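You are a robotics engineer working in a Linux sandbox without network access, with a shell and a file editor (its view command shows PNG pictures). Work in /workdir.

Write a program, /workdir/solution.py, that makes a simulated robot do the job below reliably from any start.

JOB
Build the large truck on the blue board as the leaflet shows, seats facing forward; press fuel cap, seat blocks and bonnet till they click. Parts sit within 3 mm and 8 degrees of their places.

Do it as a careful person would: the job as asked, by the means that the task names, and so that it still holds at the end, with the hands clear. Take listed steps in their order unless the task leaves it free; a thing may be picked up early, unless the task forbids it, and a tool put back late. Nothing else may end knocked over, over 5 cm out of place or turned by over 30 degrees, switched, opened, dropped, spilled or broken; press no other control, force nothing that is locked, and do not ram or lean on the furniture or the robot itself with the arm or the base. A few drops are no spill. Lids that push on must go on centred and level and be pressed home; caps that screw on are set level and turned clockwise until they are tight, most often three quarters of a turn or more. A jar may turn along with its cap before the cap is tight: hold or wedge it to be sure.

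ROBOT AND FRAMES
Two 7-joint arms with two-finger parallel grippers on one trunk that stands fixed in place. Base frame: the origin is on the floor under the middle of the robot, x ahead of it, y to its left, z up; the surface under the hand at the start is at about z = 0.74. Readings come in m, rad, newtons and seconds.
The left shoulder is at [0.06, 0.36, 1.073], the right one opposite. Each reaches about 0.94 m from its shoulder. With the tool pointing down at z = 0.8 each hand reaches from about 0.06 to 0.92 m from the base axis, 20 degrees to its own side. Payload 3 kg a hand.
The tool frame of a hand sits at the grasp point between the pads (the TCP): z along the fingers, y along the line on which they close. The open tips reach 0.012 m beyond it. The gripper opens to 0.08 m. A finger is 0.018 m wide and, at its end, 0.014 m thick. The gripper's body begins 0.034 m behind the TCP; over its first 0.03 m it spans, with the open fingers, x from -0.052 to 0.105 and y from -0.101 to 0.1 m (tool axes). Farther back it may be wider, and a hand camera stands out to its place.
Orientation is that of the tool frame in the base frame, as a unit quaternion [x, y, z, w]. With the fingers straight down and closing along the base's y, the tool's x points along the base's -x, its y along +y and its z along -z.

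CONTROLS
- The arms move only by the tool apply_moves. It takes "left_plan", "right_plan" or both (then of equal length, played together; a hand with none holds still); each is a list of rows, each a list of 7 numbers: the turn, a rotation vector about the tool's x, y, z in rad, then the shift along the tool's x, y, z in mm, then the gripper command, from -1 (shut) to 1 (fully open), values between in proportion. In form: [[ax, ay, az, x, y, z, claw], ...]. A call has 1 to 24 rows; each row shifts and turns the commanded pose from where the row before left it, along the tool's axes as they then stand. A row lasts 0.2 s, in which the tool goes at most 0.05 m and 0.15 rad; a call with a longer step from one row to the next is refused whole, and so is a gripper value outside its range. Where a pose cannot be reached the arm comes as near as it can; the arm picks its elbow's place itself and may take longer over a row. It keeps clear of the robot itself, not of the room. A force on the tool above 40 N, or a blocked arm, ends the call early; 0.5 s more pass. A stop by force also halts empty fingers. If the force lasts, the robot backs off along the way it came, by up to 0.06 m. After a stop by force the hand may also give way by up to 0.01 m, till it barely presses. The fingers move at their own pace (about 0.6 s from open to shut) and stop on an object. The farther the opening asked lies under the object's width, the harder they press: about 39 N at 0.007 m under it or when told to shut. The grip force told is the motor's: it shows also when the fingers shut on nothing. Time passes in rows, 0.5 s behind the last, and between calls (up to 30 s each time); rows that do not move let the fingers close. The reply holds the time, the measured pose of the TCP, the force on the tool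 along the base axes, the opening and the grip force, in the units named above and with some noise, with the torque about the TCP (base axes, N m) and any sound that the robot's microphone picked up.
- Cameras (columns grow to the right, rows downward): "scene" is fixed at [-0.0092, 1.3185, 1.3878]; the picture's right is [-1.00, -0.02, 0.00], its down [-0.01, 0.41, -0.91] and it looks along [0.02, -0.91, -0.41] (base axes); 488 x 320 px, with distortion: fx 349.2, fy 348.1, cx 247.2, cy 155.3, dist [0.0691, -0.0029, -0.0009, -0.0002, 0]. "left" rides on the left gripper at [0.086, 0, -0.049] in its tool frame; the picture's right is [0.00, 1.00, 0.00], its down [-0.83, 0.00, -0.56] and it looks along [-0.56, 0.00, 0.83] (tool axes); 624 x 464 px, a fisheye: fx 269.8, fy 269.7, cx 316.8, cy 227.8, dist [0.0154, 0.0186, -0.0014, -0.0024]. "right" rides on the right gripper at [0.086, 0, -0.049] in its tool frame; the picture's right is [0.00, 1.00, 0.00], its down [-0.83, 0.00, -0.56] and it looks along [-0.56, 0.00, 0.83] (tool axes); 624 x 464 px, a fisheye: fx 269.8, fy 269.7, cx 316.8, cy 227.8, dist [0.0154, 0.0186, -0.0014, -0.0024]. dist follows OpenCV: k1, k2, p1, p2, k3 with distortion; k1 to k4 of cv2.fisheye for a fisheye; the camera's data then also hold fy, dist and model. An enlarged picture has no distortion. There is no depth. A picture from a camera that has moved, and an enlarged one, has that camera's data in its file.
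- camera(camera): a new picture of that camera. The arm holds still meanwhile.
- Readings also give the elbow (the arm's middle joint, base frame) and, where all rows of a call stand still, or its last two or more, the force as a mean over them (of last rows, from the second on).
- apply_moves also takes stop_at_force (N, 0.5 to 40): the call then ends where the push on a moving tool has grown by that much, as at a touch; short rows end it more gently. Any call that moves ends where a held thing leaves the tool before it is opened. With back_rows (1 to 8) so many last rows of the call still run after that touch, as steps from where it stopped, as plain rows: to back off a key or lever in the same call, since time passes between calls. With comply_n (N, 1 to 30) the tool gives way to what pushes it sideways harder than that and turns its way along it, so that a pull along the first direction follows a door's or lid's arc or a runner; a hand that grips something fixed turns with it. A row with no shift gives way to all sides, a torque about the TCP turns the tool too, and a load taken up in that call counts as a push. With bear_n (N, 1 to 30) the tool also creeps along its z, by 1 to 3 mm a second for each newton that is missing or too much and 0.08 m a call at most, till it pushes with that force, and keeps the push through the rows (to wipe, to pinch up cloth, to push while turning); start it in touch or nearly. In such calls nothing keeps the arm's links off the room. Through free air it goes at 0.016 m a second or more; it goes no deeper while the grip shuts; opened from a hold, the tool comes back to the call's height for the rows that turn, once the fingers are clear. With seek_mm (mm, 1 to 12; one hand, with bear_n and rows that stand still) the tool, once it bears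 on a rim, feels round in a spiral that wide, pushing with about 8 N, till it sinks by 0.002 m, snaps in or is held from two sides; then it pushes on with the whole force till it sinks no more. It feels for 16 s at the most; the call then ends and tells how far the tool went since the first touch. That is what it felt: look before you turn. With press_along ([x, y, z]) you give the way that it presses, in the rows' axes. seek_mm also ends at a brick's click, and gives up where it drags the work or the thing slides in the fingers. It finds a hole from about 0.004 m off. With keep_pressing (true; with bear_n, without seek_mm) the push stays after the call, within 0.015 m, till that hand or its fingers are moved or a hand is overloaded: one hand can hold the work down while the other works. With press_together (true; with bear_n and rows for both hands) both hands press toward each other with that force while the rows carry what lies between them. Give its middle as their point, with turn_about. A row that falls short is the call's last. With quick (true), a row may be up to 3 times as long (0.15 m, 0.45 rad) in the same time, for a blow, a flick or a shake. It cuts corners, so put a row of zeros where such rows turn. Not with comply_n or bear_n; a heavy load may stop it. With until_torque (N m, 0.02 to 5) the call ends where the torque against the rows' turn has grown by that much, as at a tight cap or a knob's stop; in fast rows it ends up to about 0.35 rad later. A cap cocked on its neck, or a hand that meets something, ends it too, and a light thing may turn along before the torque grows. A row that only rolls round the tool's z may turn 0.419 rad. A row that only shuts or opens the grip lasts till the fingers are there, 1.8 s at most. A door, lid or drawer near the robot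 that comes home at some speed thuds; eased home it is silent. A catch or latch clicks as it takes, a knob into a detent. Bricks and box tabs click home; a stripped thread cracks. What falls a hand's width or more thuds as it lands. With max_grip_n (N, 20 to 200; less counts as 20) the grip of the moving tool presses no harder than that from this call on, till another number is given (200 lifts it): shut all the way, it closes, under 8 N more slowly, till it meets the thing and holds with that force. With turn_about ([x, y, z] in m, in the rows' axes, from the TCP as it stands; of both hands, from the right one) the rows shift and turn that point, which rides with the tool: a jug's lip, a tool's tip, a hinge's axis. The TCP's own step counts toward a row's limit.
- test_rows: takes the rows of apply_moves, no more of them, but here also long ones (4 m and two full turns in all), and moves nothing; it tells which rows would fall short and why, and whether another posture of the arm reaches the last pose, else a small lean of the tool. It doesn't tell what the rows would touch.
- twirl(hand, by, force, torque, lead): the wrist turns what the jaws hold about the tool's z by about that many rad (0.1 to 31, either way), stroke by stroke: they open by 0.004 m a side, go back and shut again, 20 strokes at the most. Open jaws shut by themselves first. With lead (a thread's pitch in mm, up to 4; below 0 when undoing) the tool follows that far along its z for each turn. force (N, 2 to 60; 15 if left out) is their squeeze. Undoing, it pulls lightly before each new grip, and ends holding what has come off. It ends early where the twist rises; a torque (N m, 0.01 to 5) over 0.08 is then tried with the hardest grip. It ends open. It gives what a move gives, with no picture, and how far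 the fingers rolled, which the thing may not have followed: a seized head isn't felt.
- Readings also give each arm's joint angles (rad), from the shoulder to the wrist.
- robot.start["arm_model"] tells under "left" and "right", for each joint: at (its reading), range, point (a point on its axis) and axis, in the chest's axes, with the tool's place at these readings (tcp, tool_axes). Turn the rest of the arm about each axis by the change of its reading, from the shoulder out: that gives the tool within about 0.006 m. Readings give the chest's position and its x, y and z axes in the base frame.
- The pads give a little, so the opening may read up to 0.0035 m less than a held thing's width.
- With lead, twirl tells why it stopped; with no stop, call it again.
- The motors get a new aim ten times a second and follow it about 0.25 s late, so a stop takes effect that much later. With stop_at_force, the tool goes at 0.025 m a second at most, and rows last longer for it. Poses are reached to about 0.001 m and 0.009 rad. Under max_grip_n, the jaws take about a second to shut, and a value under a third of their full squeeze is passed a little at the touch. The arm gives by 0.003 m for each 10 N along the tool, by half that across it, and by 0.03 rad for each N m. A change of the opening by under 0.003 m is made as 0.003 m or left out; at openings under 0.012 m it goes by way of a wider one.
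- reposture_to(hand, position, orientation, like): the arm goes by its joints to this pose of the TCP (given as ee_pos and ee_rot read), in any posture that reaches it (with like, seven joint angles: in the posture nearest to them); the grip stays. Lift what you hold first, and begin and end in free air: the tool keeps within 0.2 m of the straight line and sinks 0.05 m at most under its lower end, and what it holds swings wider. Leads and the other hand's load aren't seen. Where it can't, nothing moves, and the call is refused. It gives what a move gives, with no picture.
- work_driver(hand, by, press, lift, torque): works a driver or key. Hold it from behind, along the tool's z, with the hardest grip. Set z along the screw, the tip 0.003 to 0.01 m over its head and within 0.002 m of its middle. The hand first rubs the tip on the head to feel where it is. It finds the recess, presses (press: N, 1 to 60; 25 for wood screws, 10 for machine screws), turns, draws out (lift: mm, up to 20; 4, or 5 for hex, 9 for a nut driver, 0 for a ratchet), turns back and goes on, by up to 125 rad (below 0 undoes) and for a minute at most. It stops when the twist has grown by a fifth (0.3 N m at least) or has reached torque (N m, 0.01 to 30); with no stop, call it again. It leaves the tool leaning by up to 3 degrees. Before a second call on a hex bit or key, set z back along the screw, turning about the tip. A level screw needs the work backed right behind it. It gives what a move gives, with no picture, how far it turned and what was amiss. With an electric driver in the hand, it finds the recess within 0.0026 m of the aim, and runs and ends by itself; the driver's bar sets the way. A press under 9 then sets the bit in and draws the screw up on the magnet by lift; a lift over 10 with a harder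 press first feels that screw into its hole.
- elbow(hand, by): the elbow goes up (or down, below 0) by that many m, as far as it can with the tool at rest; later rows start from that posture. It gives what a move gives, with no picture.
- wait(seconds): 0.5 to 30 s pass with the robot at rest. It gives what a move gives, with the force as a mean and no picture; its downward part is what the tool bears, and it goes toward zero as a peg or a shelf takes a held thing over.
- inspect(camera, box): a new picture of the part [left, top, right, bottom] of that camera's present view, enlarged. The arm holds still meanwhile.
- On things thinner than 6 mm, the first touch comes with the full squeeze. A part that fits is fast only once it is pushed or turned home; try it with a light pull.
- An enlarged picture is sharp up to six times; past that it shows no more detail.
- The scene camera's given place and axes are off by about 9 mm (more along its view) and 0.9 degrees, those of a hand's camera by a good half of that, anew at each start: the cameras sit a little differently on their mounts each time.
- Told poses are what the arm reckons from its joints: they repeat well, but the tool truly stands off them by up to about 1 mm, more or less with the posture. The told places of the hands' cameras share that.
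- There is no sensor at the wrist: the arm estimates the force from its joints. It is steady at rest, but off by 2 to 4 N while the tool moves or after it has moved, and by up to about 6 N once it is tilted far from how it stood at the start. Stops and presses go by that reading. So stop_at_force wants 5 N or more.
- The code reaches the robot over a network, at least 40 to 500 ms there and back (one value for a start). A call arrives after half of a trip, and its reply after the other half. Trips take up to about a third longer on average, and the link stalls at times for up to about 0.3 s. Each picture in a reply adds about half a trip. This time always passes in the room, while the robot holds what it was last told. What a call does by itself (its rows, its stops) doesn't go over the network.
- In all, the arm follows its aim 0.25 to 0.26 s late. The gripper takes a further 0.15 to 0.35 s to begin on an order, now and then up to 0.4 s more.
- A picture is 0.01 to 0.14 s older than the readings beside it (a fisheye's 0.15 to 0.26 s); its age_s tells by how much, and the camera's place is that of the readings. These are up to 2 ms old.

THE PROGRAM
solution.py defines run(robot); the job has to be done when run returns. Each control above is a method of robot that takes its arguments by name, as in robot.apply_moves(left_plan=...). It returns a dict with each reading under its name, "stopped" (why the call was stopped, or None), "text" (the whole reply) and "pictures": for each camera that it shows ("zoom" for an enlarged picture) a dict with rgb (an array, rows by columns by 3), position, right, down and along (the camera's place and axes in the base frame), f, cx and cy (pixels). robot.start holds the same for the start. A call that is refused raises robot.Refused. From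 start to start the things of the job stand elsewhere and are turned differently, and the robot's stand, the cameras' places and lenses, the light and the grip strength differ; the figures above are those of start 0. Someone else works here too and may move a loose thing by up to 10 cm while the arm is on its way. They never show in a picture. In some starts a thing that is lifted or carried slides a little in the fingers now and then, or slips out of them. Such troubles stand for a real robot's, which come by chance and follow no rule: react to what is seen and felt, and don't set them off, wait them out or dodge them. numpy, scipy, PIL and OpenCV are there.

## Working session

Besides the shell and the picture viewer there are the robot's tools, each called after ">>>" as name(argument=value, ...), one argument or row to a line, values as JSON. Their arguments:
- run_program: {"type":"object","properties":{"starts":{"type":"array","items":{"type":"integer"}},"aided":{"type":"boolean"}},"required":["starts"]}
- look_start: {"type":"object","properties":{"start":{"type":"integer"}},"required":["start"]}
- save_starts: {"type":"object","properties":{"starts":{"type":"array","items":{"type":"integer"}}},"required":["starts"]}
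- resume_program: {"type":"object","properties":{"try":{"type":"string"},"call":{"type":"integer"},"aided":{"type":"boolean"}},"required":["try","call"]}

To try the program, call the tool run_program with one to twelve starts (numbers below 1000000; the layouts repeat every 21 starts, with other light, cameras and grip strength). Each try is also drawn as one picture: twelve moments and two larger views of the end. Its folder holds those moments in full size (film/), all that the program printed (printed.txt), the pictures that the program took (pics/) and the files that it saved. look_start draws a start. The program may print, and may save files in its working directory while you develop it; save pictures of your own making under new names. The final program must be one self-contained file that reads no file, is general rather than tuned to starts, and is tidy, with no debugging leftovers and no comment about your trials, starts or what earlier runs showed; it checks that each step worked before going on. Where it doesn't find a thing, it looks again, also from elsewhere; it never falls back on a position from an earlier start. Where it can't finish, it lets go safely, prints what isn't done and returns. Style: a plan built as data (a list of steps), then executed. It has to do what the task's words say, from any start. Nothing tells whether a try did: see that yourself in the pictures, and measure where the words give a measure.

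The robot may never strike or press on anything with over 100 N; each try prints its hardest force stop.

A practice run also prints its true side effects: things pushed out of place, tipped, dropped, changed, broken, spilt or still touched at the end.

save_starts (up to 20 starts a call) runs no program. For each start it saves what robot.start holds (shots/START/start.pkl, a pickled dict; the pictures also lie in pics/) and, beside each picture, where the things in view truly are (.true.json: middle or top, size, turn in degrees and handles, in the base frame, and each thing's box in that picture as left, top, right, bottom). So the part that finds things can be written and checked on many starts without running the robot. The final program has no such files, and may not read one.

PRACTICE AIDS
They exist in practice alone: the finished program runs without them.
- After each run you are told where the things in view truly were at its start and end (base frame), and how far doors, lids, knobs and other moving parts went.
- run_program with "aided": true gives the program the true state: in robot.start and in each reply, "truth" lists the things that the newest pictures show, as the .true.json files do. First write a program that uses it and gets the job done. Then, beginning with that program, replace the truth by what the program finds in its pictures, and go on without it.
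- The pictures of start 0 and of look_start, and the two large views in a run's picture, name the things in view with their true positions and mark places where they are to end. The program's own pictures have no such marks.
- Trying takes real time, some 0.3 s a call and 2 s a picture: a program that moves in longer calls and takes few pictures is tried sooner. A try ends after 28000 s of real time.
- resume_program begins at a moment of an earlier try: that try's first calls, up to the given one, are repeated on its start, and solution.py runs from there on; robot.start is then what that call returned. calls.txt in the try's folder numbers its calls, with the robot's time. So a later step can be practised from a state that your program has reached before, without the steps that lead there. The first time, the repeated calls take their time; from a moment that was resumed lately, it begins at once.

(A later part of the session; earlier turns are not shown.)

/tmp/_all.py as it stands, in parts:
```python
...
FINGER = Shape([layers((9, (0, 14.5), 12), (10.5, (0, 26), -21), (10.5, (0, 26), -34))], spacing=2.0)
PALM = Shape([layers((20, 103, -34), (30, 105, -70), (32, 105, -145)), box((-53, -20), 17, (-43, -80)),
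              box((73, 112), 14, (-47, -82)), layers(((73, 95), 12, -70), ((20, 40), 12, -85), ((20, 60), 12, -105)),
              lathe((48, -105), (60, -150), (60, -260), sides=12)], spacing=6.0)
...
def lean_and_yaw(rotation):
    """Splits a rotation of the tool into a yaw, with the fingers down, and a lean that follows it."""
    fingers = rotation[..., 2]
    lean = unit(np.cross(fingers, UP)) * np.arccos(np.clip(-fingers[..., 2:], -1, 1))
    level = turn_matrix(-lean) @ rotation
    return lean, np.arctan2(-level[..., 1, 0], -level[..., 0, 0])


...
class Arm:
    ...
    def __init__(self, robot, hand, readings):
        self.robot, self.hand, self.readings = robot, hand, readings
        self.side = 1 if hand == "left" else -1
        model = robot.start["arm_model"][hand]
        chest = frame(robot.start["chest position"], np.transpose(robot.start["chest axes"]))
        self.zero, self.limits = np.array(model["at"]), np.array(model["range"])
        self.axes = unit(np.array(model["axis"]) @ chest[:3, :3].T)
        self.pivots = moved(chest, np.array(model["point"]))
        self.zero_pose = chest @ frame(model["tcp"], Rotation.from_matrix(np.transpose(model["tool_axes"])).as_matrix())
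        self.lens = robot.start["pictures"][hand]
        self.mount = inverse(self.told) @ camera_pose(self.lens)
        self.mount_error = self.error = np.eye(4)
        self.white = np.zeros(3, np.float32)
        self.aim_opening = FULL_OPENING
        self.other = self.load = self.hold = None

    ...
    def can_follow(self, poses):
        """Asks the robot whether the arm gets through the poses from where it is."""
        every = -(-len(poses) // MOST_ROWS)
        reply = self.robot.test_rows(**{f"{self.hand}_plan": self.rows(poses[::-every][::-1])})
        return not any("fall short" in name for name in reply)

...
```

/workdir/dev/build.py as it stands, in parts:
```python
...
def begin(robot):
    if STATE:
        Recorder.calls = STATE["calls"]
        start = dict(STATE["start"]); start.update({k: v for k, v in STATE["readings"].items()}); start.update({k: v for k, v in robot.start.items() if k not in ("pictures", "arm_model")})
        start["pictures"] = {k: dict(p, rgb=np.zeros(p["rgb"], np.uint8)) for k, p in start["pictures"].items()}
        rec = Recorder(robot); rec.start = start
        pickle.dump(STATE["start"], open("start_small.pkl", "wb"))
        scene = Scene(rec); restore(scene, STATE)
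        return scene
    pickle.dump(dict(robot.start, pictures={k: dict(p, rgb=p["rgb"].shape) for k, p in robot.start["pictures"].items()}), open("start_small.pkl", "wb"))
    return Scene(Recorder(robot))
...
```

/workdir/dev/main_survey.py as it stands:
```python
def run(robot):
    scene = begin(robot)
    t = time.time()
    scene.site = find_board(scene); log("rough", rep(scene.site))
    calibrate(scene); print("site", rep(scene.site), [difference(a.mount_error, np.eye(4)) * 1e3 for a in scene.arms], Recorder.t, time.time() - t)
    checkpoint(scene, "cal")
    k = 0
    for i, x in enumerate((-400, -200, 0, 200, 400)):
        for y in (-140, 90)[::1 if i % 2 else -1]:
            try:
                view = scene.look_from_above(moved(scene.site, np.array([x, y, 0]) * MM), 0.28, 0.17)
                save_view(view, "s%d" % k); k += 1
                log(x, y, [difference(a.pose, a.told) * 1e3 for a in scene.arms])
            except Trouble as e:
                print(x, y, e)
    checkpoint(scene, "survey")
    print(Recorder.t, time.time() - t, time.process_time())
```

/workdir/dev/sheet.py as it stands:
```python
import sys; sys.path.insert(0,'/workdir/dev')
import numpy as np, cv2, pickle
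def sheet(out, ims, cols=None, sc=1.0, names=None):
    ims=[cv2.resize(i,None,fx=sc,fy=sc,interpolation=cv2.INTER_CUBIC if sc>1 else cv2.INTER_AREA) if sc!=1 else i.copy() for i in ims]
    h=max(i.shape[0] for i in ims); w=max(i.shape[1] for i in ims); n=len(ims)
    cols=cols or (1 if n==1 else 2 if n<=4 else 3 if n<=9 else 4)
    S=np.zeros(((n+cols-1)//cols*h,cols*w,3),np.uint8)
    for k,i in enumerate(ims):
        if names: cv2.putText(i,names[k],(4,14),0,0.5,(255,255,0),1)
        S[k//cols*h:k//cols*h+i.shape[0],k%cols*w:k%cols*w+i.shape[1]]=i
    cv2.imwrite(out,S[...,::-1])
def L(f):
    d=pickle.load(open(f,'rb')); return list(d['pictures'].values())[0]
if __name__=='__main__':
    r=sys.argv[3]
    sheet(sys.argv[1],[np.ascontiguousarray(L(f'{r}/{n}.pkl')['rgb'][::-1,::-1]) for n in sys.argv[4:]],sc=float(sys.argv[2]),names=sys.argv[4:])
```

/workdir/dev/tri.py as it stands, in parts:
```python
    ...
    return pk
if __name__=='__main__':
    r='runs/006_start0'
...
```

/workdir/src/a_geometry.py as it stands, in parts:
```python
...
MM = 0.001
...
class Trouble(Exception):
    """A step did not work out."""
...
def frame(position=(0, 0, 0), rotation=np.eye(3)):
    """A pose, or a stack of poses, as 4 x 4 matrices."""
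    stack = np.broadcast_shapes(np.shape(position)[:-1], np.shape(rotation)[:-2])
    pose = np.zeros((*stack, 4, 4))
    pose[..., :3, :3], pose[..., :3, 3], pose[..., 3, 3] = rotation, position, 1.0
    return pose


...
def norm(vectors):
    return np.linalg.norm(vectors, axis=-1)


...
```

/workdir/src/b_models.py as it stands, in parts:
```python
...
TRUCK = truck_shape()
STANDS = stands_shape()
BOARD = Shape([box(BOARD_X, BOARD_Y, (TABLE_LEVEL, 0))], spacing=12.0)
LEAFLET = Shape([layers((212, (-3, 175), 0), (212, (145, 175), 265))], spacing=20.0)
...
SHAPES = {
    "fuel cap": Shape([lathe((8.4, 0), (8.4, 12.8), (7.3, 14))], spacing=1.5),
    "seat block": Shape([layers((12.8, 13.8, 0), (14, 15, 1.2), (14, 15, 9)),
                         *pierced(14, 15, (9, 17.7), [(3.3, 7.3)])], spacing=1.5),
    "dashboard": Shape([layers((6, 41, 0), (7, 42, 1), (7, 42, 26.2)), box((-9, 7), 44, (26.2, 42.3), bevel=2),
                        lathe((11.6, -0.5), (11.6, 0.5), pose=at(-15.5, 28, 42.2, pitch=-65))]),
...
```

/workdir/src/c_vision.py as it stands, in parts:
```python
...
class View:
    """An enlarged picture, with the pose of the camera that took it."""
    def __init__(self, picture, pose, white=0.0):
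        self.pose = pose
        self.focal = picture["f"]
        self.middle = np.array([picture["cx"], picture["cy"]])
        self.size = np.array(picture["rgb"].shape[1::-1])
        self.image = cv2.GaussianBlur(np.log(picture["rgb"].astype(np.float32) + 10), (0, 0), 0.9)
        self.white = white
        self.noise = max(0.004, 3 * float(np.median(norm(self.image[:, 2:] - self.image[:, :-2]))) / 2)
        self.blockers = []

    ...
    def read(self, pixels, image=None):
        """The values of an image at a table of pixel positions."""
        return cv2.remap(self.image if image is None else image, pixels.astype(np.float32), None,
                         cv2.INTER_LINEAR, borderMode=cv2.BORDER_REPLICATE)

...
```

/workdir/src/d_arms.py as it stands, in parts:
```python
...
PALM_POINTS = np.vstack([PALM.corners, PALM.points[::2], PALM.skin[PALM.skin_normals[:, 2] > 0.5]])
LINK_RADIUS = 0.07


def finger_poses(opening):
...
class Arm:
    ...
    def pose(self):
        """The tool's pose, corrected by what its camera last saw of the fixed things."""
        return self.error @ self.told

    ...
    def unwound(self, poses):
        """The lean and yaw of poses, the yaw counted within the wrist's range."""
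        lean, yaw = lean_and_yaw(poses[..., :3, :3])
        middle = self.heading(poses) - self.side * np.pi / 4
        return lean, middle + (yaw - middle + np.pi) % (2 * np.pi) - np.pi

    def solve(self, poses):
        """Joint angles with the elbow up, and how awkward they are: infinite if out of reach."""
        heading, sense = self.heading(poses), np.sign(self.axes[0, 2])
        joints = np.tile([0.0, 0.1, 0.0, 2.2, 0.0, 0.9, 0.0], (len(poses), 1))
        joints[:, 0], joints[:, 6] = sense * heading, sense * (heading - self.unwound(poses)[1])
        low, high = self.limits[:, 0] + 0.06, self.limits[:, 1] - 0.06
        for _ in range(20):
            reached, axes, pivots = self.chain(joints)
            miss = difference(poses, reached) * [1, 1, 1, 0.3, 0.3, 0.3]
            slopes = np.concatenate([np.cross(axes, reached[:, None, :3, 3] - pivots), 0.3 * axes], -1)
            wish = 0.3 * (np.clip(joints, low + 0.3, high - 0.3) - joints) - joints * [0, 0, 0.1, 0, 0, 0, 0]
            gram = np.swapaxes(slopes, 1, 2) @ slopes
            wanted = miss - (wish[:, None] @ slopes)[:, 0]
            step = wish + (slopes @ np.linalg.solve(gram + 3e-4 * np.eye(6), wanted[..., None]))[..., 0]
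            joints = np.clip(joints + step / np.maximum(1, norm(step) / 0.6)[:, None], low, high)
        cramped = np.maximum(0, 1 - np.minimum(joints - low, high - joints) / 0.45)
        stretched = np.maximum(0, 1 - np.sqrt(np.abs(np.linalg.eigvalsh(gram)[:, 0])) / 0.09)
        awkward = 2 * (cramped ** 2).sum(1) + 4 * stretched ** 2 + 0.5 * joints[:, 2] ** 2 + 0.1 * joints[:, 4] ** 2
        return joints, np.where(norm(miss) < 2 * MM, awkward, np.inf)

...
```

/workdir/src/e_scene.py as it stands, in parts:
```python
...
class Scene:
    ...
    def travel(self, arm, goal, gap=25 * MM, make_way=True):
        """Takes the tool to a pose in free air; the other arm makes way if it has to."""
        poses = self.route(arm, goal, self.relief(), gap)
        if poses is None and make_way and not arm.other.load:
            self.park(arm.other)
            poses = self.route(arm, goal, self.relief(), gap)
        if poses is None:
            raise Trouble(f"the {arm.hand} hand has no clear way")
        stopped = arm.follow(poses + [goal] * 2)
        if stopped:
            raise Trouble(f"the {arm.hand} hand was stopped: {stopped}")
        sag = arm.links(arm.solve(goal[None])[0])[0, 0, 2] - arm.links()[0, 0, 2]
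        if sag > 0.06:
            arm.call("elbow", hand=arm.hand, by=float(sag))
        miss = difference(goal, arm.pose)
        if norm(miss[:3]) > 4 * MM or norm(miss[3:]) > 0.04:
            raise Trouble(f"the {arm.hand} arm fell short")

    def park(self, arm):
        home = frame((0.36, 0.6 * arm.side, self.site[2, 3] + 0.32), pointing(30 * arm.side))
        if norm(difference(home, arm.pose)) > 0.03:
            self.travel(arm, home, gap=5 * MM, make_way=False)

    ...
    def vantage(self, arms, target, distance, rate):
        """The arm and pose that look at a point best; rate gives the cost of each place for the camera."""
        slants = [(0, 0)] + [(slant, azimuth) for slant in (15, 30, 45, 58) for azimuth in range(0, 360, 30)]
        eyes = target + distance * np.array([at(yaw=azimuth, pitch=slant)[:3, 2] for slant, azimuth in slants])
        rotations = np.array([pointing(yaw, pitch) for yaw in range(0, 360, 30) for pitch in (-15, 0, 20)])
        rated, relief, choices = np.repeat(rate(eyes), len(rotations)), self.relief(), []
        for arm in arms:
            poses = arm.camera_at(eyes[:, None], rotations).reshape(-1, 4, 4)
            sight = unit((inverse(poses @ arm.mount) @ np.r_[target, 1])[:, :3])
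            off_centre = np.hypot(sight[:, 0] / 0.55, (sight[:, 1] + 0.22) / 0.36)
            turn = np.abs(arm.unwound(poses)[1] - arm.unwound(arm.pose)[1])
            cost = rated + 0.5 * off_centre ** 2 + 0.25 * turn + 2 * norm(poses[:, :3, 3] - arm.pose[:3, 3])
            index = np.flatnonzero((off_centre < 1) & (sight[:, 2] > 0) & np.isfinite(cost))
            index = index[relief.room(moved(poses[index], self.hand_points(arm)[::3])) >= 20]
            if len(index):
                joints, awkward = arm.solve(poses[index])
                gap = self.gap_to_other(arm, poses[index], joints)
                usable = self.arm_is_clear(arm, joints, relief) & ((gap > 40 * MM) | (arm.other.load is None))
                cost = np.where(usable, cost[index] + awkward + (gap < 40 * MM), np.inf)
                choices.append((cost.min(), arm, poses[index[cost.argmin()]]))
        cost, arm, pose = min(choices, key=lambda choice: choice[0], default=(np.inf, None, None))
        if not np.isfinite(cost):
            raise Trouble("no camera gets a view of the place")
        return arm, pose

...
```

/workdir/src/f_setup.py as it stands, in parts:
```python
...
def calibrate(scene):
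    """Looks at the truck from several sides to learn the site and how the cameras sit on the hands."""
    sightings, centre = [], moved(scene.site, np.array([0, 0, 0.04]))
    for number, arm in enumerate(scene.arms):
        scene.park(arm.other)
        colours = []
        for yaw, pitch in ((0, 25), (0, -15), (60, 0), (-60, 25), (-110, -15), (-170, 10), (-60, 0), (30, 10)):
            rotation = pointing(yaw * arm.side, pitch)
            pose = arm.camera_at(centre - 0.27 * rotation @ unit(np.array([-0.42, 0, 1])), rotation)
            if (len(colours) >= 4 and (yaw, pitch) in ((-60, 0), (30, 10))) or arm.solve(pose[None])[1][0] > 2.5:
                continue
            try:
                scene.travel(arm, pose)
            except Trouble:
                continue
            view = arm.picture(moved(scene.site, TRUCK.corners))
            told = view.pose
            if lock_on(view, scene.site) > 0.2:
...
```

```bash
cd /workdir; cat > dev/rp.py <<'E'
from lib import *
def replies(run):
    out=[]; f=open(run+'/replies.pkl','rb')
    while True:
        try: out.append(pickle.load(f))
        except EOFError: break
    return [o for o in out if 'refused' not in o[2]]
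def picture(r):
    p=list(r['pictures'].values())[0]; return dict(p,rgb=cv2.imdecode(p['rgb'],1))
NAMED=dict(SHAPES,TRUCK=TRUCK,STANDS=STANDS,BOARD=BOARD,PALM=PALM,FINGER=FINGER,LEAFLET=LEAFLET)
def saved_view(run,name,R=None):
    d=pickle.load(open(f'{run}/view_{name}.pkl','rb')); R=R or replies(run); off=first_call(run)
    p=picture(R[d['call']-off][2]); v=View(p,d['pose'],d['white']); v.rgb=p['rgb']; v.blockers=[(NAMED[n],q) for n,q in d['blockers']]; v.name=name; v.extra=d; return v
def first_call(run):
    return int(open(run+'/first.txt').read()) if os.path.exists(run+'/first.txt') else 0
def rep(p): return np.r_[p[:3,3]*1e3,Rotation.from_matrix(p[:3,:3]).as_euler('ZYX',degrees=True)]
if __name__=='__main__':
    R=replies(sys.argv[1]); off=first_call(sys.argv[1]); a,b=(int(sys.argv[2]),int(sys.argv[3])) if len(sys.argv)>2 else (off,off+len(R))
    for i in range(max(a-off,0),min(b-off+1,len(R))):
        n,kw,r=R[i]; h=next((k[:-5] for k in kw if k.endswith('_plan')),kw.get('hand',kw.get('camera')))
        s='%d %s %s'%(i+off,n[:7],(h or '-')[0])
        if h and h+'_ee_pos' in r:
            T=frame(r[h+'_ee_pos'],Rotation.from_quat(r[h+'_ee_rot']).as_matrix()); le,ya=lean_and_yaw(T[:3,:3])
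            s+=' t%.1f n%d p%s lean%.1f yaw%.1f F%s o%.1f'%(r['t'],len(kw.get(h+'_plan',[])),np.round(T[:3,3]*1e3,1),np.degrees(norm(le)),np.degrees(ya),np.round(r[h+'_force'],0),r[h+'_opening']*1e3)
            if '-j' in sys.argv: s+=' q%s'%np.array(r[h+'_joint angles'])
            s+=' '+' '.join('%s=%s'%(k,np.round(v,1)) for k,v in kw.items() if not k.endswith('_plan') and k!='hand')
            keys=set(r)-{'stopped','text','t','chest position','chest axes','head pan, tilt','pictures'}
            s+=' '.join(' %s:%s'%(k,r[k]) for k in keys if not k.startswith(('left_','right_')))
            if r['stopped']: s+=' STOP '+str(r['stopped'])[:110]
            if '-t' in sys.argv: s+='\n   '+' | '.join(l for l in r['text'].splitlines() if not l.startswith(('left_','right_','chest','head','t:')))
        elif n=='test_rows': s+=' '+r['text'][:200].replace('\n',' ')
        print(s)
E
sed -i 's|        Recorder.calls = STATE\["calls"\]|        Recorder.calls = STATE["calls"]; open("first.txt", "w").write(str(Recorder.calls))|' dev/build.py
python dev/rp.py runs/010_start0 0 50 -j | grep -v inspect; cat runs/010_start0/log.txt; tail -3 runs/010_start0/calls.txt
```

```text
0 start -
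1 apply_m l t2.2 n8 p[ 420.   270.3 1120.5] lean15.1 yaw0.1 F[-3. -2. -1.] o79.9 q[-0.02 -0.42  0.2   2.33  0.12  1.49  0.13]  left joints allow a turn about the tool's z of:[4.014, -2.967]
2 apply_m r t4.8 n10 p[ 420.  -269.5 1119.7] lean15.1 yaw-0.0 F[ 0.  0. -2.] o79.9 q[ 0.17 -0.41  0.04  2.33  0.07  1.48  0.19]  right joints allow a turn about the tool's z of:[2.967, -4.887]
3 camera l
4 camera r
5 apply_m r t8.1 n10 p[ 360.  -600.2 1065.1] lean0.3 yaw-30.1 F[-1. -1. -0.] o79.9 q[-0.26 -0.54 -0.38  2.58 -0.22  1.08  0.04]  right joints allow a turn about the tool's z of:[3.142, -4.363]
6 apply_m l t10.5 n9 p[526.9  63.1 974.1] lean25.1 yaw-0.0 F[-2.  1. -1.] o79.9 q[0.16 0.36 0.38 1.83 0.09 1.35 0.5 ]  left joints allow a turn about the tool's z of:[4.887, -1.571]
8 apply_m l t14.5 n7 p[389.4  64.4 972.9] lean15.2 yaw-0.2 F[-2. -1. -2.] o79.9 q[ 0.25 -0.27  0.53  2.68 -0.1   0.51  0.86]  left joints allow a turn about the tool's z of:[4.712, -2.094]
10 apply_m l t19.6 n12 p[450.9  47.7 985.2] lean0.3 yaw60.0 F[-2. -1. -1.] o79.9 q[ 0.11 -0.03  0.56  2.34  0.03  0.83  1.7 ]  left joints allow a turn about the tool's z of:[5.236, -0.349]
12 apply_m l t26.0 n21 p[493.4   6.4 974.5] lean25.2 yaw-59.8 F[-2. -1. -2.] o79.9 q[ 0.13  0.48  0.7   1.74 -0.39  1.49 -0.08]  left joints allow a turn about the tool's z of:[3.84, -2.269]
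14 apply_m l t30.5 n13 p[484.3 130.1 973.5] lean15.0 yaw-110.1 F[-2.  0. -3.] o79.9 q[-0.35 -0.08  0.79  2.42  0.45  0.81 -1.81]  left joints allow a turn about the tool's z of:[1.745, -4.189]
16 apply_m l t35.0 n13 p[443.7  61.4 985.1] lean9.9 yaw-170.1 F[-2.  0. -3.] o79.9 q[-0.26 -0.19  0.95  2.48  0.04  0.66 -2.3 ]  left joints allow a turn about the tool's z of:[1.396, -5.061]
18 apply_m l t41.7 n24 p[ 369.2  540.2 1058.7] lean1.4 yaw8.1 F[-2. -0. -3.] o79.9 q[-1.12 -0.7   0.55  2.67  0.4   1.11 -0.72]  left joints allow a turn about the tool's z of:[4.189, -3.316]
19 apply_m l t43.2 n5 p[ 360.4  599.2 1067.6] lean0.1 yaw30.1 F[-1.  0. -1.] o79.9 q[-1.32 -0.6   0.59  2.57  0.36  1.12 -0.45]  left joints allow a turn about the tool's z of:[4.363, -3.142]
20 apply_m r t47.5 n18 p[526.2  65.1 976.3] lean24.8 yaw0.1 F[-0.  2. -2.] o79.9 q[0.43 0.57 0.29 1.5  0.12 1.43 0.67]  right joints allow a turn about the tool's z of:[1.571, -4.887]
22 apply_m r t51.0 n7 p[389.5  63.5 973.4] lean14.8 yaw0.0 F[-1. -1. -0.] o79.9 q[ 0.64  0.04  0.3   2.33 -0.37  0.64  1.23]  right joints allow a turn about the tool's z of:[0.698, -4.887]
24 apply_m r t55.5 n12 p[450.9  80.7 985.5] lean0.5 yaw-59.9 F[-1. -0. -1.] o79.9 q[ 0.62  0.22  0.24  2.02 -0.07  0.91  1.94]  right joints allow a turn about the tool's z of:[0.175, -6.109]
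26 apply_m r t62.1 n21 p[494.  122.1 973.7] lean25.1 yaw60.3 F[ 2.  0. -0.] o79.9 q[ 0.56  0.75  0.45  1.23 -0.33  1.67 -0.04]  right joints allow a turn about the tool's z of:[2.269, -3.84]
28 apply_m r t67.0 n13 p[483.5  -1.1 973. ] lean15.1 yaw109.9 F[-0. -0. -0.] o79.9 q[-0.1   0.16  0.77  2.23  0.21  0.73 -1.42]  right joints allow a turn about the tool's z of:[3.491, -2.967]
30 apply_m r t71.9 n13 p[444.1  67.2 985.1] lean10.2 yaw170.1 F[ 0.  0. -0.] o79.9 q[ 0.09  0.2   0.8   2.14 -0.42  0.82 -1.81]  right joints allow a turn about the tool's z of:[3.84, -2.094]
32 apply_m l t76.1 n9 p[610.3 496.  948.7] lean19.8 yaw30.0 F[-3. -0. -3.] o79.9 q[-1.06  0.57  0.91  1.82 -0.34  1.31  0.51]  left joints allow a turn about the tool's z of:[4.538, -1.745]
34 apply_m l t78.9 n8 p[381.9 497.9 950.1] lean20.2 yaw29.8 F[-2.  1. -5.] o79.9 q[-1.38 -0.35  0.96  2.58  0.32  1.15 -0.17]  left joints allow a turn about the tool's z of:[3.665, -2.618]
36 apply_m r t81.5 n9 p[277.1 247.8 953.3] lean19.0 yaw179.3 F[ 0. -0. -0.] o79.9 q[ 0.62  0.51  0.76  1.85 -0.83  0.99 -1.33]  right hand out of reach, approached as far as the arm can:row 7 (row 7: the arm would meet the other arm; short by 0.023 m and 0.017 rad)  right joints allow a turn about the tool's z of:[1.92, 0.0]
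37 apply_m r t84.0 n8 p[500.1 232.6 949.2] lean20.0 yaw-150.1 F[ 1. -1. -1.] o79.9 q[ 0.33  0.73  0.76  1.62 -0.91  0.79 -2.18]  right joints allow a turn about the tool's z of:[5.236, -1.571]
39 apply_m r t86.8 n8 p[491.   65.  949.2] lean19.9 yaw-179.9 F[ 1. -0. -0.] o79.9 q[ 0.11  0.33  0.73  2.12 -0.79  0.67 -1.75]  right joints allow a turn about the tool's z of:[4.014, -2.094]
41 apply_m r t89.7 n8 p[261.9  64.6 950.6] lean19.8 yaw179.9 F[ 0. -0.  1.] o79.9 q[ 0.26 -0.13  0.93  2.55 -0.4   0.57 -1.62]  right joints allow a turn about the tool's z of:[4.712, -2.094]
43 apply_m r t94.4 n17 p[325.  -71.7 949.1] lean20.0 yaw90.2 F[ 2.  1. -1.] o79.9 q[ 0.02 -0.2   0.89  2.53 -0.07  1.02 -0.65]  right joints allow a turn about the tool's z of:[3.491, -2.967]
45 apply_m r t97.3 n8 p[555.6 -72.1 950.3] lean19.9 yaw90.1 F[ 1. -2.  0.] o79.9 q[-0.06  0.42  0.74  1.92 -0.6   1.2  -0.61]  right joints allow a turn about the tool's z of:[2.793, -3.316]
47 apply_m r t99.8 n7 p[ 554.2 -272.2  949.3] lean19.8 yaw89.9 F[ 1. -0.  0.] o79.9 q[-0.36  0.12  0.64  2.28 -0.5   0.94 -0.96]  right joints allow a turn about the tool's z of:[2.967, -2.967]
49 apply_m r t103.6 n12 p[ 380.  -303.3  949.3] lean19.9 yaw29.9 F[ 1.  1. -1.] o79.9 q[-0.38 -0.35  0.62  2.69  0.1   1.08 -0.41]  right joints allow a turn about the tool's z of:[3.316, -3.316]
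[4 5s] rough [460.  64. 745. -90.   0.   0.]
[31 72s] checkpoint cal
[33 76s] -400 90 [array([-0.92, -0.75,  0.14, -0.89, -0.31, -1.44]), array([0., 0., 0., 0., 0., 0.])]
[35 79s] -400 -140 [array([ 0.19, -0.3 ,  0.94, -1.6 ,  1.24,  0.9 ]), array([0., 0., 0., 0., 0., 0.])]
[38 84s] -200 90 [array([ 0.19, -0.3 ,  0.94, -1.6 ,  1.24,  0.9 ]), array([-0.05, -0.31,  0.34,  1.53, -3.19,  1.11])]
[40 87s] 0 90 [array([ 0.19, -0.3 ,  0.94, -1.6 ,  1.24,  0.9 ]), array([ 0.21,  0.39,  0.09, -0.77, -3.58, -0.77])]
[42 90s] 0 -140 [array([ 0.19, -0.3 ,  0.94, -1.6 ,  1.24,  0.9 ]), array([ 0.62,  0.3 , -0.24, -1.91, -1.09, -0.05])]
[44 94s] 200 -140 [array([ 0.19, -0.3 ,  0.94, -1.6 ,  1.24,  0.9 ]), array([ 0.85,  0.29, -0.41, -3.22,  0.53, -0.68])]
[46 97s] 200 90 [array([ 0.19, -0.3 ,  0.93, -1.6 ,  1.24,  0.9 ]), array([ 0.48,  0.26, -0.24, -2.55, -1.32, -0.24])]
[48 100s] 400 90 [array([ 0.19, -0.3 ,  0.94, -1.6 ,  1.24,  0.9 ]), array([ 0.56,  0.03, -0.29, -0.86, -1.79, -0.3 ])]
[50 104s] 400 -140 [array([ 0.19, -0.3 ,  0.94, -1.6 ,  1.24,  0.9 ]), array([ 0.5 , -0.05, -0.19, -0.71, -0.81, -0.8 ])]
[50 104s] checkpoint survey
48 99.9 s inspect
49 103.6 s apply_moves
50 103.7 s inspect
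```

```bash
cd /workdir; python - <<'E'
s=open('src/d_arms.py').read()
s=s.replace("joints = np.tile([0.0, 0.1, 0.0, 2.2, 0.0, 0.9, 0.0], (len(poses), 1))\n        joints[:, 0], joints[:, 6] = sense * heading, sense * (heading - self.unwound(poses)[1])",
"joints = np.tile(POSTURE, (len(poses), 1))\n        joints[:, 0] += sense * heading\n        joints[:, 6] += sense * (heading - self.unwound(poses)[1])")
s=s.replace("- joints * [0, 0, 0.1, 0, 0, 0, 0]","+ (POSTURE - joints) * [0, 0, 0.3, 0, 0, 0, 0]")
s=s.replace("+ 0.5 * joints[:, 2] ** 2 + 0.1 * joints[:, 4] ** 2","+ 0.1 * joints[:, 4] ** 2")
s=s.replace("LINK_RADIUS = 0.07\n","LINK_RADIUS = 0.07\nPOSTURE = np.array([-0.5, 0.1, 0.55, 2.2, 0.0, 0.9, 0.0])\n")
s=s.replace("Joint angles with the elbow up,","Joint angles with the elbow up and a little out,")
open('src/d_arms.py','w').write(s)
s=open('src/e_scene.py').read()
s=s.replace('''        if norm(miss[:3]) > 4 * MM or norm(miss[3:]) > 0.04:
            raise Trouble(f"the {arm.hand} arm fell short")
''','''        if norm(miss[:3]) > 4 * MM or norm(miss[3:]) > 0.04:
            if not make_way or arm.other.load:
                raise Trouble(f"the {arm.hand} arm fell short")
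            self.park(arm.other)
            self.travel(arm, goal, gap, make_way=False)
''')
s=s.replace("+ 2 * norm(poses[:, :3, 3] - arm.pose[:3, 3])\n","+ 2 * norm(poses[:, :3, 3] - arm.pose[:3, 3])\n            cost += 10 * max(0, -arm.side * target[1])\n")
open('src/e_scene.py','w').write(s)
s=open('src/f_setup.py').read()
s=s.replace("((0, 25), (0, -15), (60, 0), (-60, 25), (-110, -15), (-170, 10), (-60, 0), (30, 10))","((20, -15), (-30, 25), (-100, -15), (-165, 15), (-120, 5), (-60, 0), (0, 0))")
s=s.replace("if (len(colours) >= 4 and (yaw, pitch) in ((-60, 0), (30, 10))) or arm","if len(colours) >= 4 or arm")
s=s.replace("    for number, arm in enumerate(scene.arms):\n        scene.park(arm.other)\n","    for number, arm in enumerate(scene.arms):\n        scene.park(arm.other)\n")
open('src/f_setup.py','w').write(s)
E
python dev/build.py dev/main_survey.py
```

```text
1144 lines
```

>>> run_program(
  starts=[2,3,4,5,6,7,8,9],
)

```text
start 2: the program ran to its end; ended at 87 s after 44 calls; force stops 0; side effects: none; picture: runs/011_start2/film.png
truly, at the start (base frame, m): black dashboard middle [0.305, 0.347, 0.772], turned -90.0 degrees; green truck seat middle [0.24, 0.24, 0.766], turned 177.0 degrees; green truck seat middle [0.232, -0.096, 0.76], turned 177.0 degrees; green truck seat middle [0.191, -0.029, 0.755], turned -132.0 degrees; grey engine block middle [0.483, -0.3, 0.754], turned -134.0 degrees; truck windscreen middle [0.305, 0.496, 0.774], turned -90.0 degrees; cab back panel middle [0.305, 0.409, 0.774], turned -90.0 degrees; cab door panel middle [0.5, 0.47, 0.781], turned -90.0 degrees; cab door panel middle [0.5, 0.36, 0.781], turned -90.0 degrees; cab door panel middle [0.435, 0.47, 0.781], turned -90.0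 degrees; cab door panel middle [0.435, 0.36, 0.781], turned -90.0 degrees; cab roof middle [0.296, -0.263, 0.756], turned 91.0 degrees; large spare tyre middle [0.413, -0.252, 0.755], turned -178.0 degrees; red fuel cap middle [0.513, 0.128, 0.752], turned 26.0 degrees; slotted seat block middle [0.509, -0.045, 0.754], turned -19.0 degrees; slotted seat block middle [0.384, -0.09, 0.754], turned -130.0 degrees
truly, at the end (base frame, m): black dashboard middle [0.305, 0.347, 0.772], turned -90.0 degrees; green truck seat middle [0.24, 0.24, 0.766], turned 177.0 degrees; green truck seat middle [0.214, 0.436, 0.766], turned 152.0 degrees; green truck seat middle [0.232, -0.096, 0.76], turned 177.0 degrees; green truck seat middle [0.191, -0.029, 0.755], turned -132.0 degrees; grey engine block middle [0.483, -0.3, 0.754], turned -134.0 degrees; truck windscreen middle [0.305, 0.496, 0.774], turned -90.0 degrees; cab back panel middle [0.305, 0.409, 0.774], turned -90.0 degrees; cab door panel middle [0.5, 0.47, 0.781], turned -90.0 degrees; cab door panel middle [0.5, 0.36, 0.781], turned -90.0 degrees; cab door panel middle [0.435, 0.47, 0.781], turned -90.0 degrees; cab door panel middle [0.435, 0.36, 0.781], turned -90.0 degrees; cab roof middle [0.296, -0.263, 0.756], turned 91.0 degrees; large spare tyre middle [0.413, -0.252, 0.755], turned -178.0 degrees; red fuel cap middle [0.513, 0.128, 0.752], turned 26.0 degrees; slotted seat block middle [0.509, -0.045, 0.754], turned -19.0 degrees
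site [414.44 114.98 745.13 -90.05   0.     0.  ] [array([-1.15, -0.38, -8.36,  4.69,  3.18,  0.69]), array([ 0.73,  2.17,  3.27,  3.65, -3.08,  0.41])] 54.7 66.12307238578796
86.9 102.60801529884338 20.196578947

start 3: the program ran to its end; ended at 87 s after 43 calls; force stops 0; side effects: none; picture: runs/011_start3/film.png
truly, at the start (base frame, m): black dashboard middle [0.433, 0.506, 0.77], turned -136.0 degrees; green truck seat middle [0.346, 0.246, 0.768], turned 105.0 degrees; green truck seat middle [0.51, 0.247, 0.76], turned 13.0 degrees; green truck seat middle [0.522, 0.174, 0.76], turned 105.0 degrees; green truck seat middle [0.268, 0.048, 0.773], turned -143.0 degrees; grey engine block middle [0.426, -0.184, 0.754], turned 11.0 degrees; truck windscreen middle [0.305, 0.446, 0.774], turned -90.0 degrees; cab back panel middle [0.305, 0.359, 0.774], turned -90.0 degrees; cab door panel middle [0.5, 0.42, 0.781], turned -90.0 degrees; cab door panel middle [0.5, 0.31, 0.781], turned -90.0 degrees; cab door panel middle [0.435, 0.42, 0.781], turned -90.0 degrees; cab door panel middle [0.435, 0.31, 0.781], turned -90.0 degrees; cab roof middle [0.302, -0.273, 0.756], turned -90.0 degrees; large spare tyre middle [0.432, -0.368, 0.755], turned -2.0 degrees; red fuel cap middle [0.231, 0.161, 0.752], turned 79.0 degrees; slotted seat block middle [0.449, -0.288, 0.754], turned 162.0 degrees
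truly, at the end (base frame, m): black dashboard middle [0.433, 0.506, 0.77], turned -136.0 degrees; green truck seat middle [0.346, 0.246, 0.768], turned 105.0 degrees; green truck seat middle [0.51, 0.247, 0.76], turned 13.0 degrees; green truck seat middle [0.522, 0.174, 0.76], turned 105.0 degrees; green truck seat middle [0.268, 0.048, 0.773], turned -143.0 degrees; grey engine block middle [0.426, -0.184, 0.754], turned 11.0 degrees; truck windscreen middle [0.305, 0.446, 0.774], turned -90.0 degrees; cab back panel middle [0.305, 0.359, 0.774], turned -90.0 degrees; cab door panel middle [0.5, 0.42, 0.781], turned -90.0 degrees; cab door panel middle [0.5, 0.31, 0.781], turned -90.0 degrees; cab door panel middle [0.435, 0.42, 0.781], turned -90.0 degrees; cab door panel middle [0.435, 0.31, 0.781], turned -90.0 degrees; cab roof middle [0.302, -0.273, 0.756], turned -90.0 degrees; large spare tyre middle [0.432, -0.368, 0.755], turned -2.0 degrees; red fuel cap middle [0.231, 0.161, 0.752], turned 79.0 degrees; slotted seat block middle [0.449, -0.288, 0.754], turned 162.0 degrees
site [414.71  65.49 745.43 -89.98   0.     0.  ] [array([ 2.8 ,  1.33, -0.88, -3.22, -9.04, -0.74]), array([-0.97, -7.14,  1.89,  4.1 , -0.4 ,  3.57])] 53.1 68.10173654556274
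86.8 106.60080790519714 20.022411777

start 4: the program ran to its end; ended at 107 s after 43 calls; force stops 0; side effects: none; picture: runs/011_start4/film.png
truly, at the start (base frame, m): black dashboard middle [0.566, 0.184, 0.772], turned 168.0 degrees; green truck seat middle [0.263, 0.285, 0.76], turned -165.0 degrees; green truck seat middle [0.437, 0.288, 0.76], turned -68.0 degrees; green truck seat middle [0.61, 0.041, 0.758], turned 0.0 degrees; green truck seat middle [0.263, 0.017, 0.76], turned -174.0 degrees; grey engine block middle [0.587, -0.263, 0.754], turned -127.0 degrees; truck windscreen middle [0.355, 0.446, 0.774], turned -90.0 degrees; cab back panel middle [0.355, 0.359, 0.774], turned -90.0 degrees; cab door panel middle [0.55, 0.42, 0.781], turned -90.0 degrees; cab door panel middle [0.55, 0.31, 0.781], turned -90.0 degrees; cab door panel middle [0.485, 0.42, 0.781], turned -90.0 degrees; cab door panel middle [0.485, 0.31, 0.781], turned -90.0 degrees; cab roof middle [0.349, -0.301, 0.756], turned 71.0 degrees; large spare tyre middle [0.488, -0.197, 0.755], turned -8.0 degrees; red fuel cap middle [0.274, -0.068, 0.752], turned 151.0 degrees; slotted seat block middle [0.358, -0.051, 0.754], turned -39.0 degrees
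truly, at the end (base frame, m): black dashboard middle [0.566, 0.184, 0.772], turned 168.0 degrees; green truck seat middle [0.263, 0.285, 0.76], turned -165.0 degrees; green truck seat middle [0.437, 0.288, 0.76], turned -68.0 degrees; green truck seat middle [0.61, 0.041, 0.758], turned 0.0 degrees; green truck seat middle [0.263, 0.017, 0.76], turned -174.0 degrees; grey engine block middle [0.587, -0.263, 0.754], turned -127.0 degrees; truck windscreen middle [0.355, 0.446, 0.774], turned -90.0 degrees; cab back panel middle [0.355, 0.359, 0.774], turned -90.0 degrees; cab door panel middle [0.55, 0.42, 0.781], turned -90.0 degrees; cab door panel middle [0.55, 0.31, 0.781], turned -90.0 degrees; cab door panel middle [0.485, 0.42, 0.781], turned -90.0 degrees; cab door panel middle [0.485, 0.31, 0.781], turned -90.0 degrees; cab roof middle [0.349, -0.301, 0.756], turned 71.0 degrees; large spare tyre middle [0.488, -0.197, 0.755], turned -8.0 degrees; red fuel cap middle [0.274, -0.068, 0.752], turned 151.0 degrees; slotted seat block middle [0.358, -0.051, 0.754], turned -39.0 degrees
site [464.86  65.19 745.05 -90.05   0.     0.  ] [array([ 7.21,  3.71, -0.64, -0.93, 10.72, -4.34]), array([-6.23,  1.41,  0.95,  4.3 , -0.72,  0.64])] 62.1 69.57156157493591
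105.7 109.3192846775055 21.690967318

start 5: the program ran to its end; ended at 109 s after 43 calls; force stops 0; side effects: none; picture: runs/011_start5/film.png
truly, at the start (base frame, m): black dashboard middle [0.26, 0.149, 0.767], turned -174.0 degrees; green truck seat middle [0.33, 0.11, 0.771], turned -7.0 degrees; green truck seat middle [0.593, -0.048, 0.76], turned 19.0 degrees; green truck seat middle [0.28, 0.044, 0.765], turned -155.0 degrees; green truck seat middle [0.277, -0.1, 0.76], turned 159.0 degrees; grey engine block middle [0.545, -0.284, 0.754], turned 152.0 degrees; truck windscreen middle [0.355, 0.296, 0.774], turned -90.0 degrees; cab back panel middle [0.355, 0.209, 0.774], turned -90.0 degrees; cab door panel middle [0.55, 0.27, 0.781], turned -90.0 degrees; cab door panel middle [0.55, 0.16, 0.781], turned -90.0 degrees; cab door panel middle [0.485, 0.27, 0.781], turned -90.0 degrees; cab door panel middle [0.485, 0.16, 0.781], turned -90.0 degrees; cab roof middle [0.36, -0.514, 0.756], turned -79.0 degrees; large spare tyre middle [0.49, -0.466, 0.755], turned 127.0 degrees; red fuel cap middle [0.57, -0.123, 0.752], turned 45.0 degrees; slotted seat block middle [0.354, -0.388, 0.754], turned -179.0 degrees
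truly, at the end (base frame, m): black dashboard middle [0.26, 0.149, 0.767], turned -174.0 degrees; green truck seat middle [0.33, 0.11, 0.771], turned -7.0 degrees; green truck seat middle [0.593, -0.048, 0.76], turned 19.0 degrees; green truck seat middle [0.28, 0.044, 0.765], turned -155.0 degrees; green truck seat middle [0.277, -0.1, 0.76], turned 159.0 degrees; grey engine block middle [0.545, -0.284, 0.754], turned 152.0 degrees; truck windscreen middle [0.355, 0.296, 0.774], turned -90.0 degrees; cab back panel middle [0.355, 0.209, 0.774], turned -90.0 degrees; cab door panel middle [0.55, 0.27, 0.781], turned -90.0 degrees; cab door panel middle [0.55, 0.16, 0.781], turned -90.0 degrees; cab door panel middle [0.485, 0.27, 0.781], turned -90.0 degrees; cab door panel middle [0.485, 0.16, 0.781], turned -90.0 degrees; cab roof middle [0.36, -0.514, 0.756], turned -79.0 degrees; large spare tyre middle [0.49, -0.466, 0.755], turned 127.0 degrees; red fuel cap middle [0.57, -0.123, 0.752], turned 45.0 degrees; slotted seat block middle [0.354, -0.388, 0.754], turned -179.0 degrees
site [465.42 -84.35 745.08 -90.13   0.     0.  ] [array([ 3.99, -1.4 ,  0.41, -2.22, -1.92, -6.3 ]), array([-1.92, -0.21, -2.64,  0.26,  1.2 , -4.83])] 63.9 75.86957359313965
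108.1 115.2483766078949 22.537224648

start 6: the program ran to its end; ended at 94 s after 43 calls; force stops 0; side effects: none; picture: runs/011_start6/film.png
truly, at the start (base frame, m): black dashboard middle [0.455, 0.247, 0.772], turned -90.0 degrees; green truck seat middle [0.473, 0.455, 0.759], turned 90.0 degrees; green truck seat middle [0.402, 0.205, 0.765], turned -67.0 degrees; green truck seat middle [0.34, 0.258, 0.764], turned -116.0 degrees; green truck seat middle [0.658, -0.015, 0.768], turned -25.0 degrees; grey engine block middle [0.632, -0.418, 0.754], turned -141.0 degrees; truck windscreen middle [0.455, 0.394, 0.774], turned -90.0 degrees; cab back panel middle [0.455, 0.31, 0.774], turned -90.0 degrees; cab door panel middle [0.65, 0.37, 0.781], turned -90.0 degrees; cab door panel middle [0.65, 0.26, 0.781], turned -90.0 degrees; cab door panel middle [0.585, 0.37, 0.781], turned -90.0 degrees; cab door panel middle [0.585, 0.26, 0.781], turned -90.0 degrees; cab roof middle [0.452, -0.323, 0.756], turned -90.0 degrees; large spare tyre middle [0.575, -0.343, 0.755], turned -90.0 degrees; red fuel cap middle [0.67, -0.331, 0.752], turned 14.0 degrees; slotted seat block middle [0.692, -0.185, 0.754], turned -67.0 degrees
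truly, at the end (base frame, m): black dashboard middle [0.455, 0.247, 0.772], turned -90.0 degrees; green truck seat middle [0.473, 0.455, 0.759], turned 90.0 degrees; green truck seat middle [0.402, 0.205, 0.765], turned -67.0 degrees; green truck seat middle [0.34, 0.258, 0.764], turned -116.0 degrees; green truck seat middle [0.658, -0.015, 0.768], turned -25.0 degrees; grey engine block middle [0.632, -0.418, 0.754], turned -141.0 degrees; truck windscreen middle [0.455, 0.394, 0.774], turned -90.0 degrees; cab back panel middle [0.455, 0.31, 0.774], turned -90.0 degrees; cab door panel middle [0.65, 0.37, 0.781], turned -90.0 degrees; cab door panel middle [0.65, 0.26, 0.781], turned -90.0 degrees; cab door panel middle [0.585, 0.37, 0.781], turned -90.0 degrees; cab door panel middle [0.585, 0.26, 0.781], turned -90.0 degrees; cab roof middle [0.452, -0.323, 0.756], turned -90.0 degrees; large spare tyre middle [0.575, -0.343, 0.755], turned -90.0 degrees; red fuel cap middle [0.67, -0.331, 0.752], turned 14.0 degrees; slotted seat block middle [0.692, -0.185, 0.754], turned -67.0 degrees
site [565.32  14.69 744.88 -90.06   0.     0.  ] [array([ 0.97, -0.45, -1.44,  5.8 ,  5.38,  0.21]), array([ 6.29,  6.98, -5.16,  2.87, -7.42, -1.49])] 57.5 67.01264572143555
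93.6 104.31525444984436 21.231667235

start 7: the program ran to its end; ended at 101 s after 43 calls; force stops 0; side effects: none; picture: runs/011_start7/film.png
truly, at the start (base frame, m): black dashboard middle [0.588, 0.142, 0.772], turned -172.0 degrees; green truck seat middle [0.364, -0.139, 0.76], turned -71.0 degrees; green truck seat middle [0.383, 0.262, 0.768], turned -106.0 degrees; green truck seat middle [0.273, -0.184, 0.765], turned 69.0 degrees; green truck seat middle [0.417, -0.279, 0.767], turned 15.0 degrees; grey engine block middle [0.608, -0.36, 0.752], turned 96.0 degrees; truck windscreen middle [0.355, 0.297, 0.773], turned -90.0 degrees; cab back panel middle [0.355, 0.209, 0.774], turned -90.0 degrees; cab door panel middle [0.55, 0.27, 0.781], turned -90.0 degrees; cab door panel middle [0.55, 0.16, 0.781], turned -90.0 degrees; cab door panel middle [0.485, 0.27, 0.781], turned -90.0 degrees; cab door panel middle [0.485, 0.16, 0.781], turned -90.0 degrees; cab roof middle [0.346, -0.468, 0.756], turned -73.0 degrees; large spare tyre middle [0.557, -0.451, 0.755], turned 110.0 degrees; red fuel cap middle [0.251, -0.323, 0.747], turned -137.0 degrees; slotted seat block middle [0.381, -0.347, 0.754], turned -179.0 degrees
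truly, at the end (base frame, m): black dashboard middle [0.588, 0.142, 0.772], turned -172.0 degrees; green truck seat middle [0.364, -0.139, 0.76], turned -71.0 degrees; green truck seat middle [0.383, 0.262, 0.768], turned -106.0 degrees; green truck seat middle [0.273, -0.184, 0.765], turned 69.0 degrees; green truck seat middle [0.417, -0.279, 0.767], turned 15.0 degrees; grey engine block middle [0.608, -0.36, 0.752], turned 96.0 degrees; truck windscreen middle [0.355, 0.297, 0.773], turned -90.0 degrees; cab back panel middle [0.355, 0.209, 0.774], turned -90.0 degrees; cab door panel middle [0.55, 0.27, 0.781], turned -90.0 degrees; cab door panel middle [0.55, 0.16, 0.781], turned -90.0 degrees; cab door panel middle [0.485, 0.27, 0.781], turned -90.0 degrees; cab door panel middle [0.485, 0.16, 0.781], turned -90.0 degrees; cab roof middle [0.346, -0.468, 0.756], turned -73.0 degrees; large spare tyre middle [0.557, -0.451, 0.755], turned 110.0 degrees; red fuel cap middle [0.251, -0.323, 0.747], turned -137.0 degrees; slotted seat block middle [0.381, -0.347, 0.754], turned -179.0 degrees
site [465.5  -84.36 744.95 -90.02   0.     0.  ] [array([-0.56, -3.22, -7.25,  1.14, -4.16,  5.77]), array([ 5.17, -3.22,  0.67, -6.62,  2.37, -0.07])] 59.6 70.06096076965332
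100.5 111.0132098197937 19.750313349

start 8: the program ran to its end; ended at 99 s after 43 calls; force stops 0; side effects: none; picture: runs/011_start8/film.png
truly, at the start (base frame, m): black dashboard middle [0.505, 0.297, 0.772], turned -90.0 degrees; green truck seat middle [0.622, 0.243, 0.76], turned -22.0 degrees; green truck seat middle [0.422, 0.245, 0.76], turned 165.0 degrees; green truck seat middle [0.72, 0.112, 0.76], turned 66.0 degrees; green truck seat middle [0.694, -0.172, 0.76], turned -118.0 degrees; grey engine block middle [0.743, -0.379, 0.752], turned -6.0 degrees; truck windscreen middle [0.505, 0.446, 0.774], turned -90.0 degrees; cab back panel middle [0.505, 0.359, 0.774], turned -90.0 degrees; cab door panel middle [0.7, 0.42, 0.781], turned -90.0 degrees; cab door panel middle [0.7, 0.31, 0.781], turned -90.0 degrees; cab door panel middle [0.635, 0.42, 0.781], turned -90.0 degrees; cab door panel middle [0.635, 0.31, 0.781], turned -90.0 degrees; cab roof middle [0.469, -0.345, 0.755], turned 175.0 degrees; large spare tyre middle [0.625, -0.293, 0.755], turned -90.0 degrees; red fuel cap middle [0.436, 0.149, 0.752], turned 134.0 degrees; slotted seat block middle [0.638, -0.123, 0.754], turned 100.0 degrees
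truly, at the end (base frame, m): black dashboard middle [0.505, 0.297, 0.772], turned -90.0 degrees; green truck seat middle [0.622, 0.243, 0.76], turned -22.0 degrees; green truck seat middle [0.422, 0.245, 0.76], turned 165.0 degrees; green truck seat middle [0.72, 0.112, 0.76], turned 66.0 degrees; green truck seat middle [0.694, -0.172, 0.76], turned -118.0 degrees; grey engine block middle [0.743, -0.379, 0.752], turned -6.0 degrees; truck windscreen middle [0.505, 0.446, 0.774], turned -90.0 degrees; cab back panel middle [0.505, 0.359, 0.774], turned -90.0 degrees; cab door panel middle [0.7, 0.42, 0.781], turned -90.0 degrees; cab door panel middle [0.7, 0.31, 0.781], turned -90.0 degrees; cab door panel middle [0.635, 0.42, 0.781], turned -90.0 degrees; cab door panel middle [0.635, 0.31, 0.781], turned -90.0 degrees; cab roof middle [0.469, -0.345, 0.755], turned 175.0 degrees; large spare tyre middle [0.625, -0.293, 0.755], turned -90.0 degrees; red fuel cap middle [0.436, 0.149, 0.752], turned 134.0 degrees; slotted seat block middle [0.638, -0.123, 0.754], turned 100.0 degrees
site [614.65  65.43 745.61 -90.11   0.     0.  ] [array([-4.1 , -1.35,  3.55, -8.54,  3.08,  2.32]), array([-0.97,  1.18, -4.32, -3.33,  5.52, -0.15])] 59.5 68.03156447410583
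97.8 109.53906154632568 20.346871796

start 9: the program ran to its end; ended at 105 s after 43 calls; force stops 0; side effects: none; picture: runs/011_start9/film.png
truly, at the start (base frame, m): black dashboard middle [0.332, 0.264, 0.772], turned 100.0 degrees; green truck seat middle [0.467, 0.267, 0.765], turned 9.0 degrees; green truck seat middle [0.609, 0.203, 0.764], turned -75.0 degrees; green truck seat middle [0.482, -0.178, 0.76], turned -147.0 degrees; green truck seat middle [0.308, 0.041, 0.759], turned 180.0 degrees; grey engine block middle [0.532, -0.208, 0.754], turned -24.0 degrees; truck windscreen middle [0.405, 0.396, 0.774], turned -90.0 degrees; cab back panel middle [0.405, 0.309, 0.774], turned -90.0 degrees; cab door panel middle [0.6, 0.37, 0.781], turned -90.0 degrees; cab door panel middle [0.6, 0.26, 0.781], turned -90.0 degrees; cab door panel middle [0.535, 0.37, 0.781], turned -90.0 degrees; cab door panel middle [0.535, 0.26, 0.781], turned -90.0 degrees; cab roof middle [0.402, -0.323, 0.756], turned -90.0 degrees; large spare tyre middle [0.516, -0.363, 0.755], turned 178.0 degrees; red fuel cap middle [0.4, 0.057, 0.752], turned 38.0 degrees; slotted seat block middle [0.578, -0.312, 0.754], turned -119.0 degrees
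truly, at the end (base frame, m): black dashboard middle [0.332, 0.264, 0.772], turned 100.0 degrees; green truck seat middle [0.467, 0.267, 0.765], turned 9.0 degrees; green truck seat middle [0.609, 0.203, 0.764], turned -75.0 degrees; green truck seat middle [0.482, -0.178, 0.76], turned -147.0 degrees; green truck seat middle [0.308, 0.041, 0.759], turned 180.0 degrees; grey engine block middle [0.532, -0.208, 0.754], turned -24.0 degrees; truck windscreen middle [0.405, 0.396, 0.774], turned -90.0 degrees; cab back panel middle [0.405, 0.309, 0.774], turned -90.0 degrees; cab door panel middle [0.6, 0.37, 0.781], turned -90.0 degrees; cab door panel middle [0.6, 0.26, 0.781], turned -90.0 degrees; cab door panel middle [0.535, 0.37, 0.781], turned -90.0 degrees; cab door panel middle [0.535, 0.26, 0.781], turned -90.0 degrees; cab roof middle [0.402, -0.323, 0.756], turned -90.0 degrees; large spare tyre middle [0.516, -0.363, 0.755], turned 178.0 degrees; red fuel cap middle [0.4, 0.057, 0.752], turned 38.0 degrees; slotted seat block middle [0.578, -0.312, 0.754], turned -119.0 degrees
site [515.63  15.44 745.8  -90.1    0.     0.  ] [array([-3.8 ,  0.46,  1.15,  3.62,  1.98,  0.02]), array([-3.69, -0.5 ,  4.13, -3.8 ,  2.95,  0.28])] 62.4 74.70943069458008
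103.8 119.38039684295654 21.596404082
```

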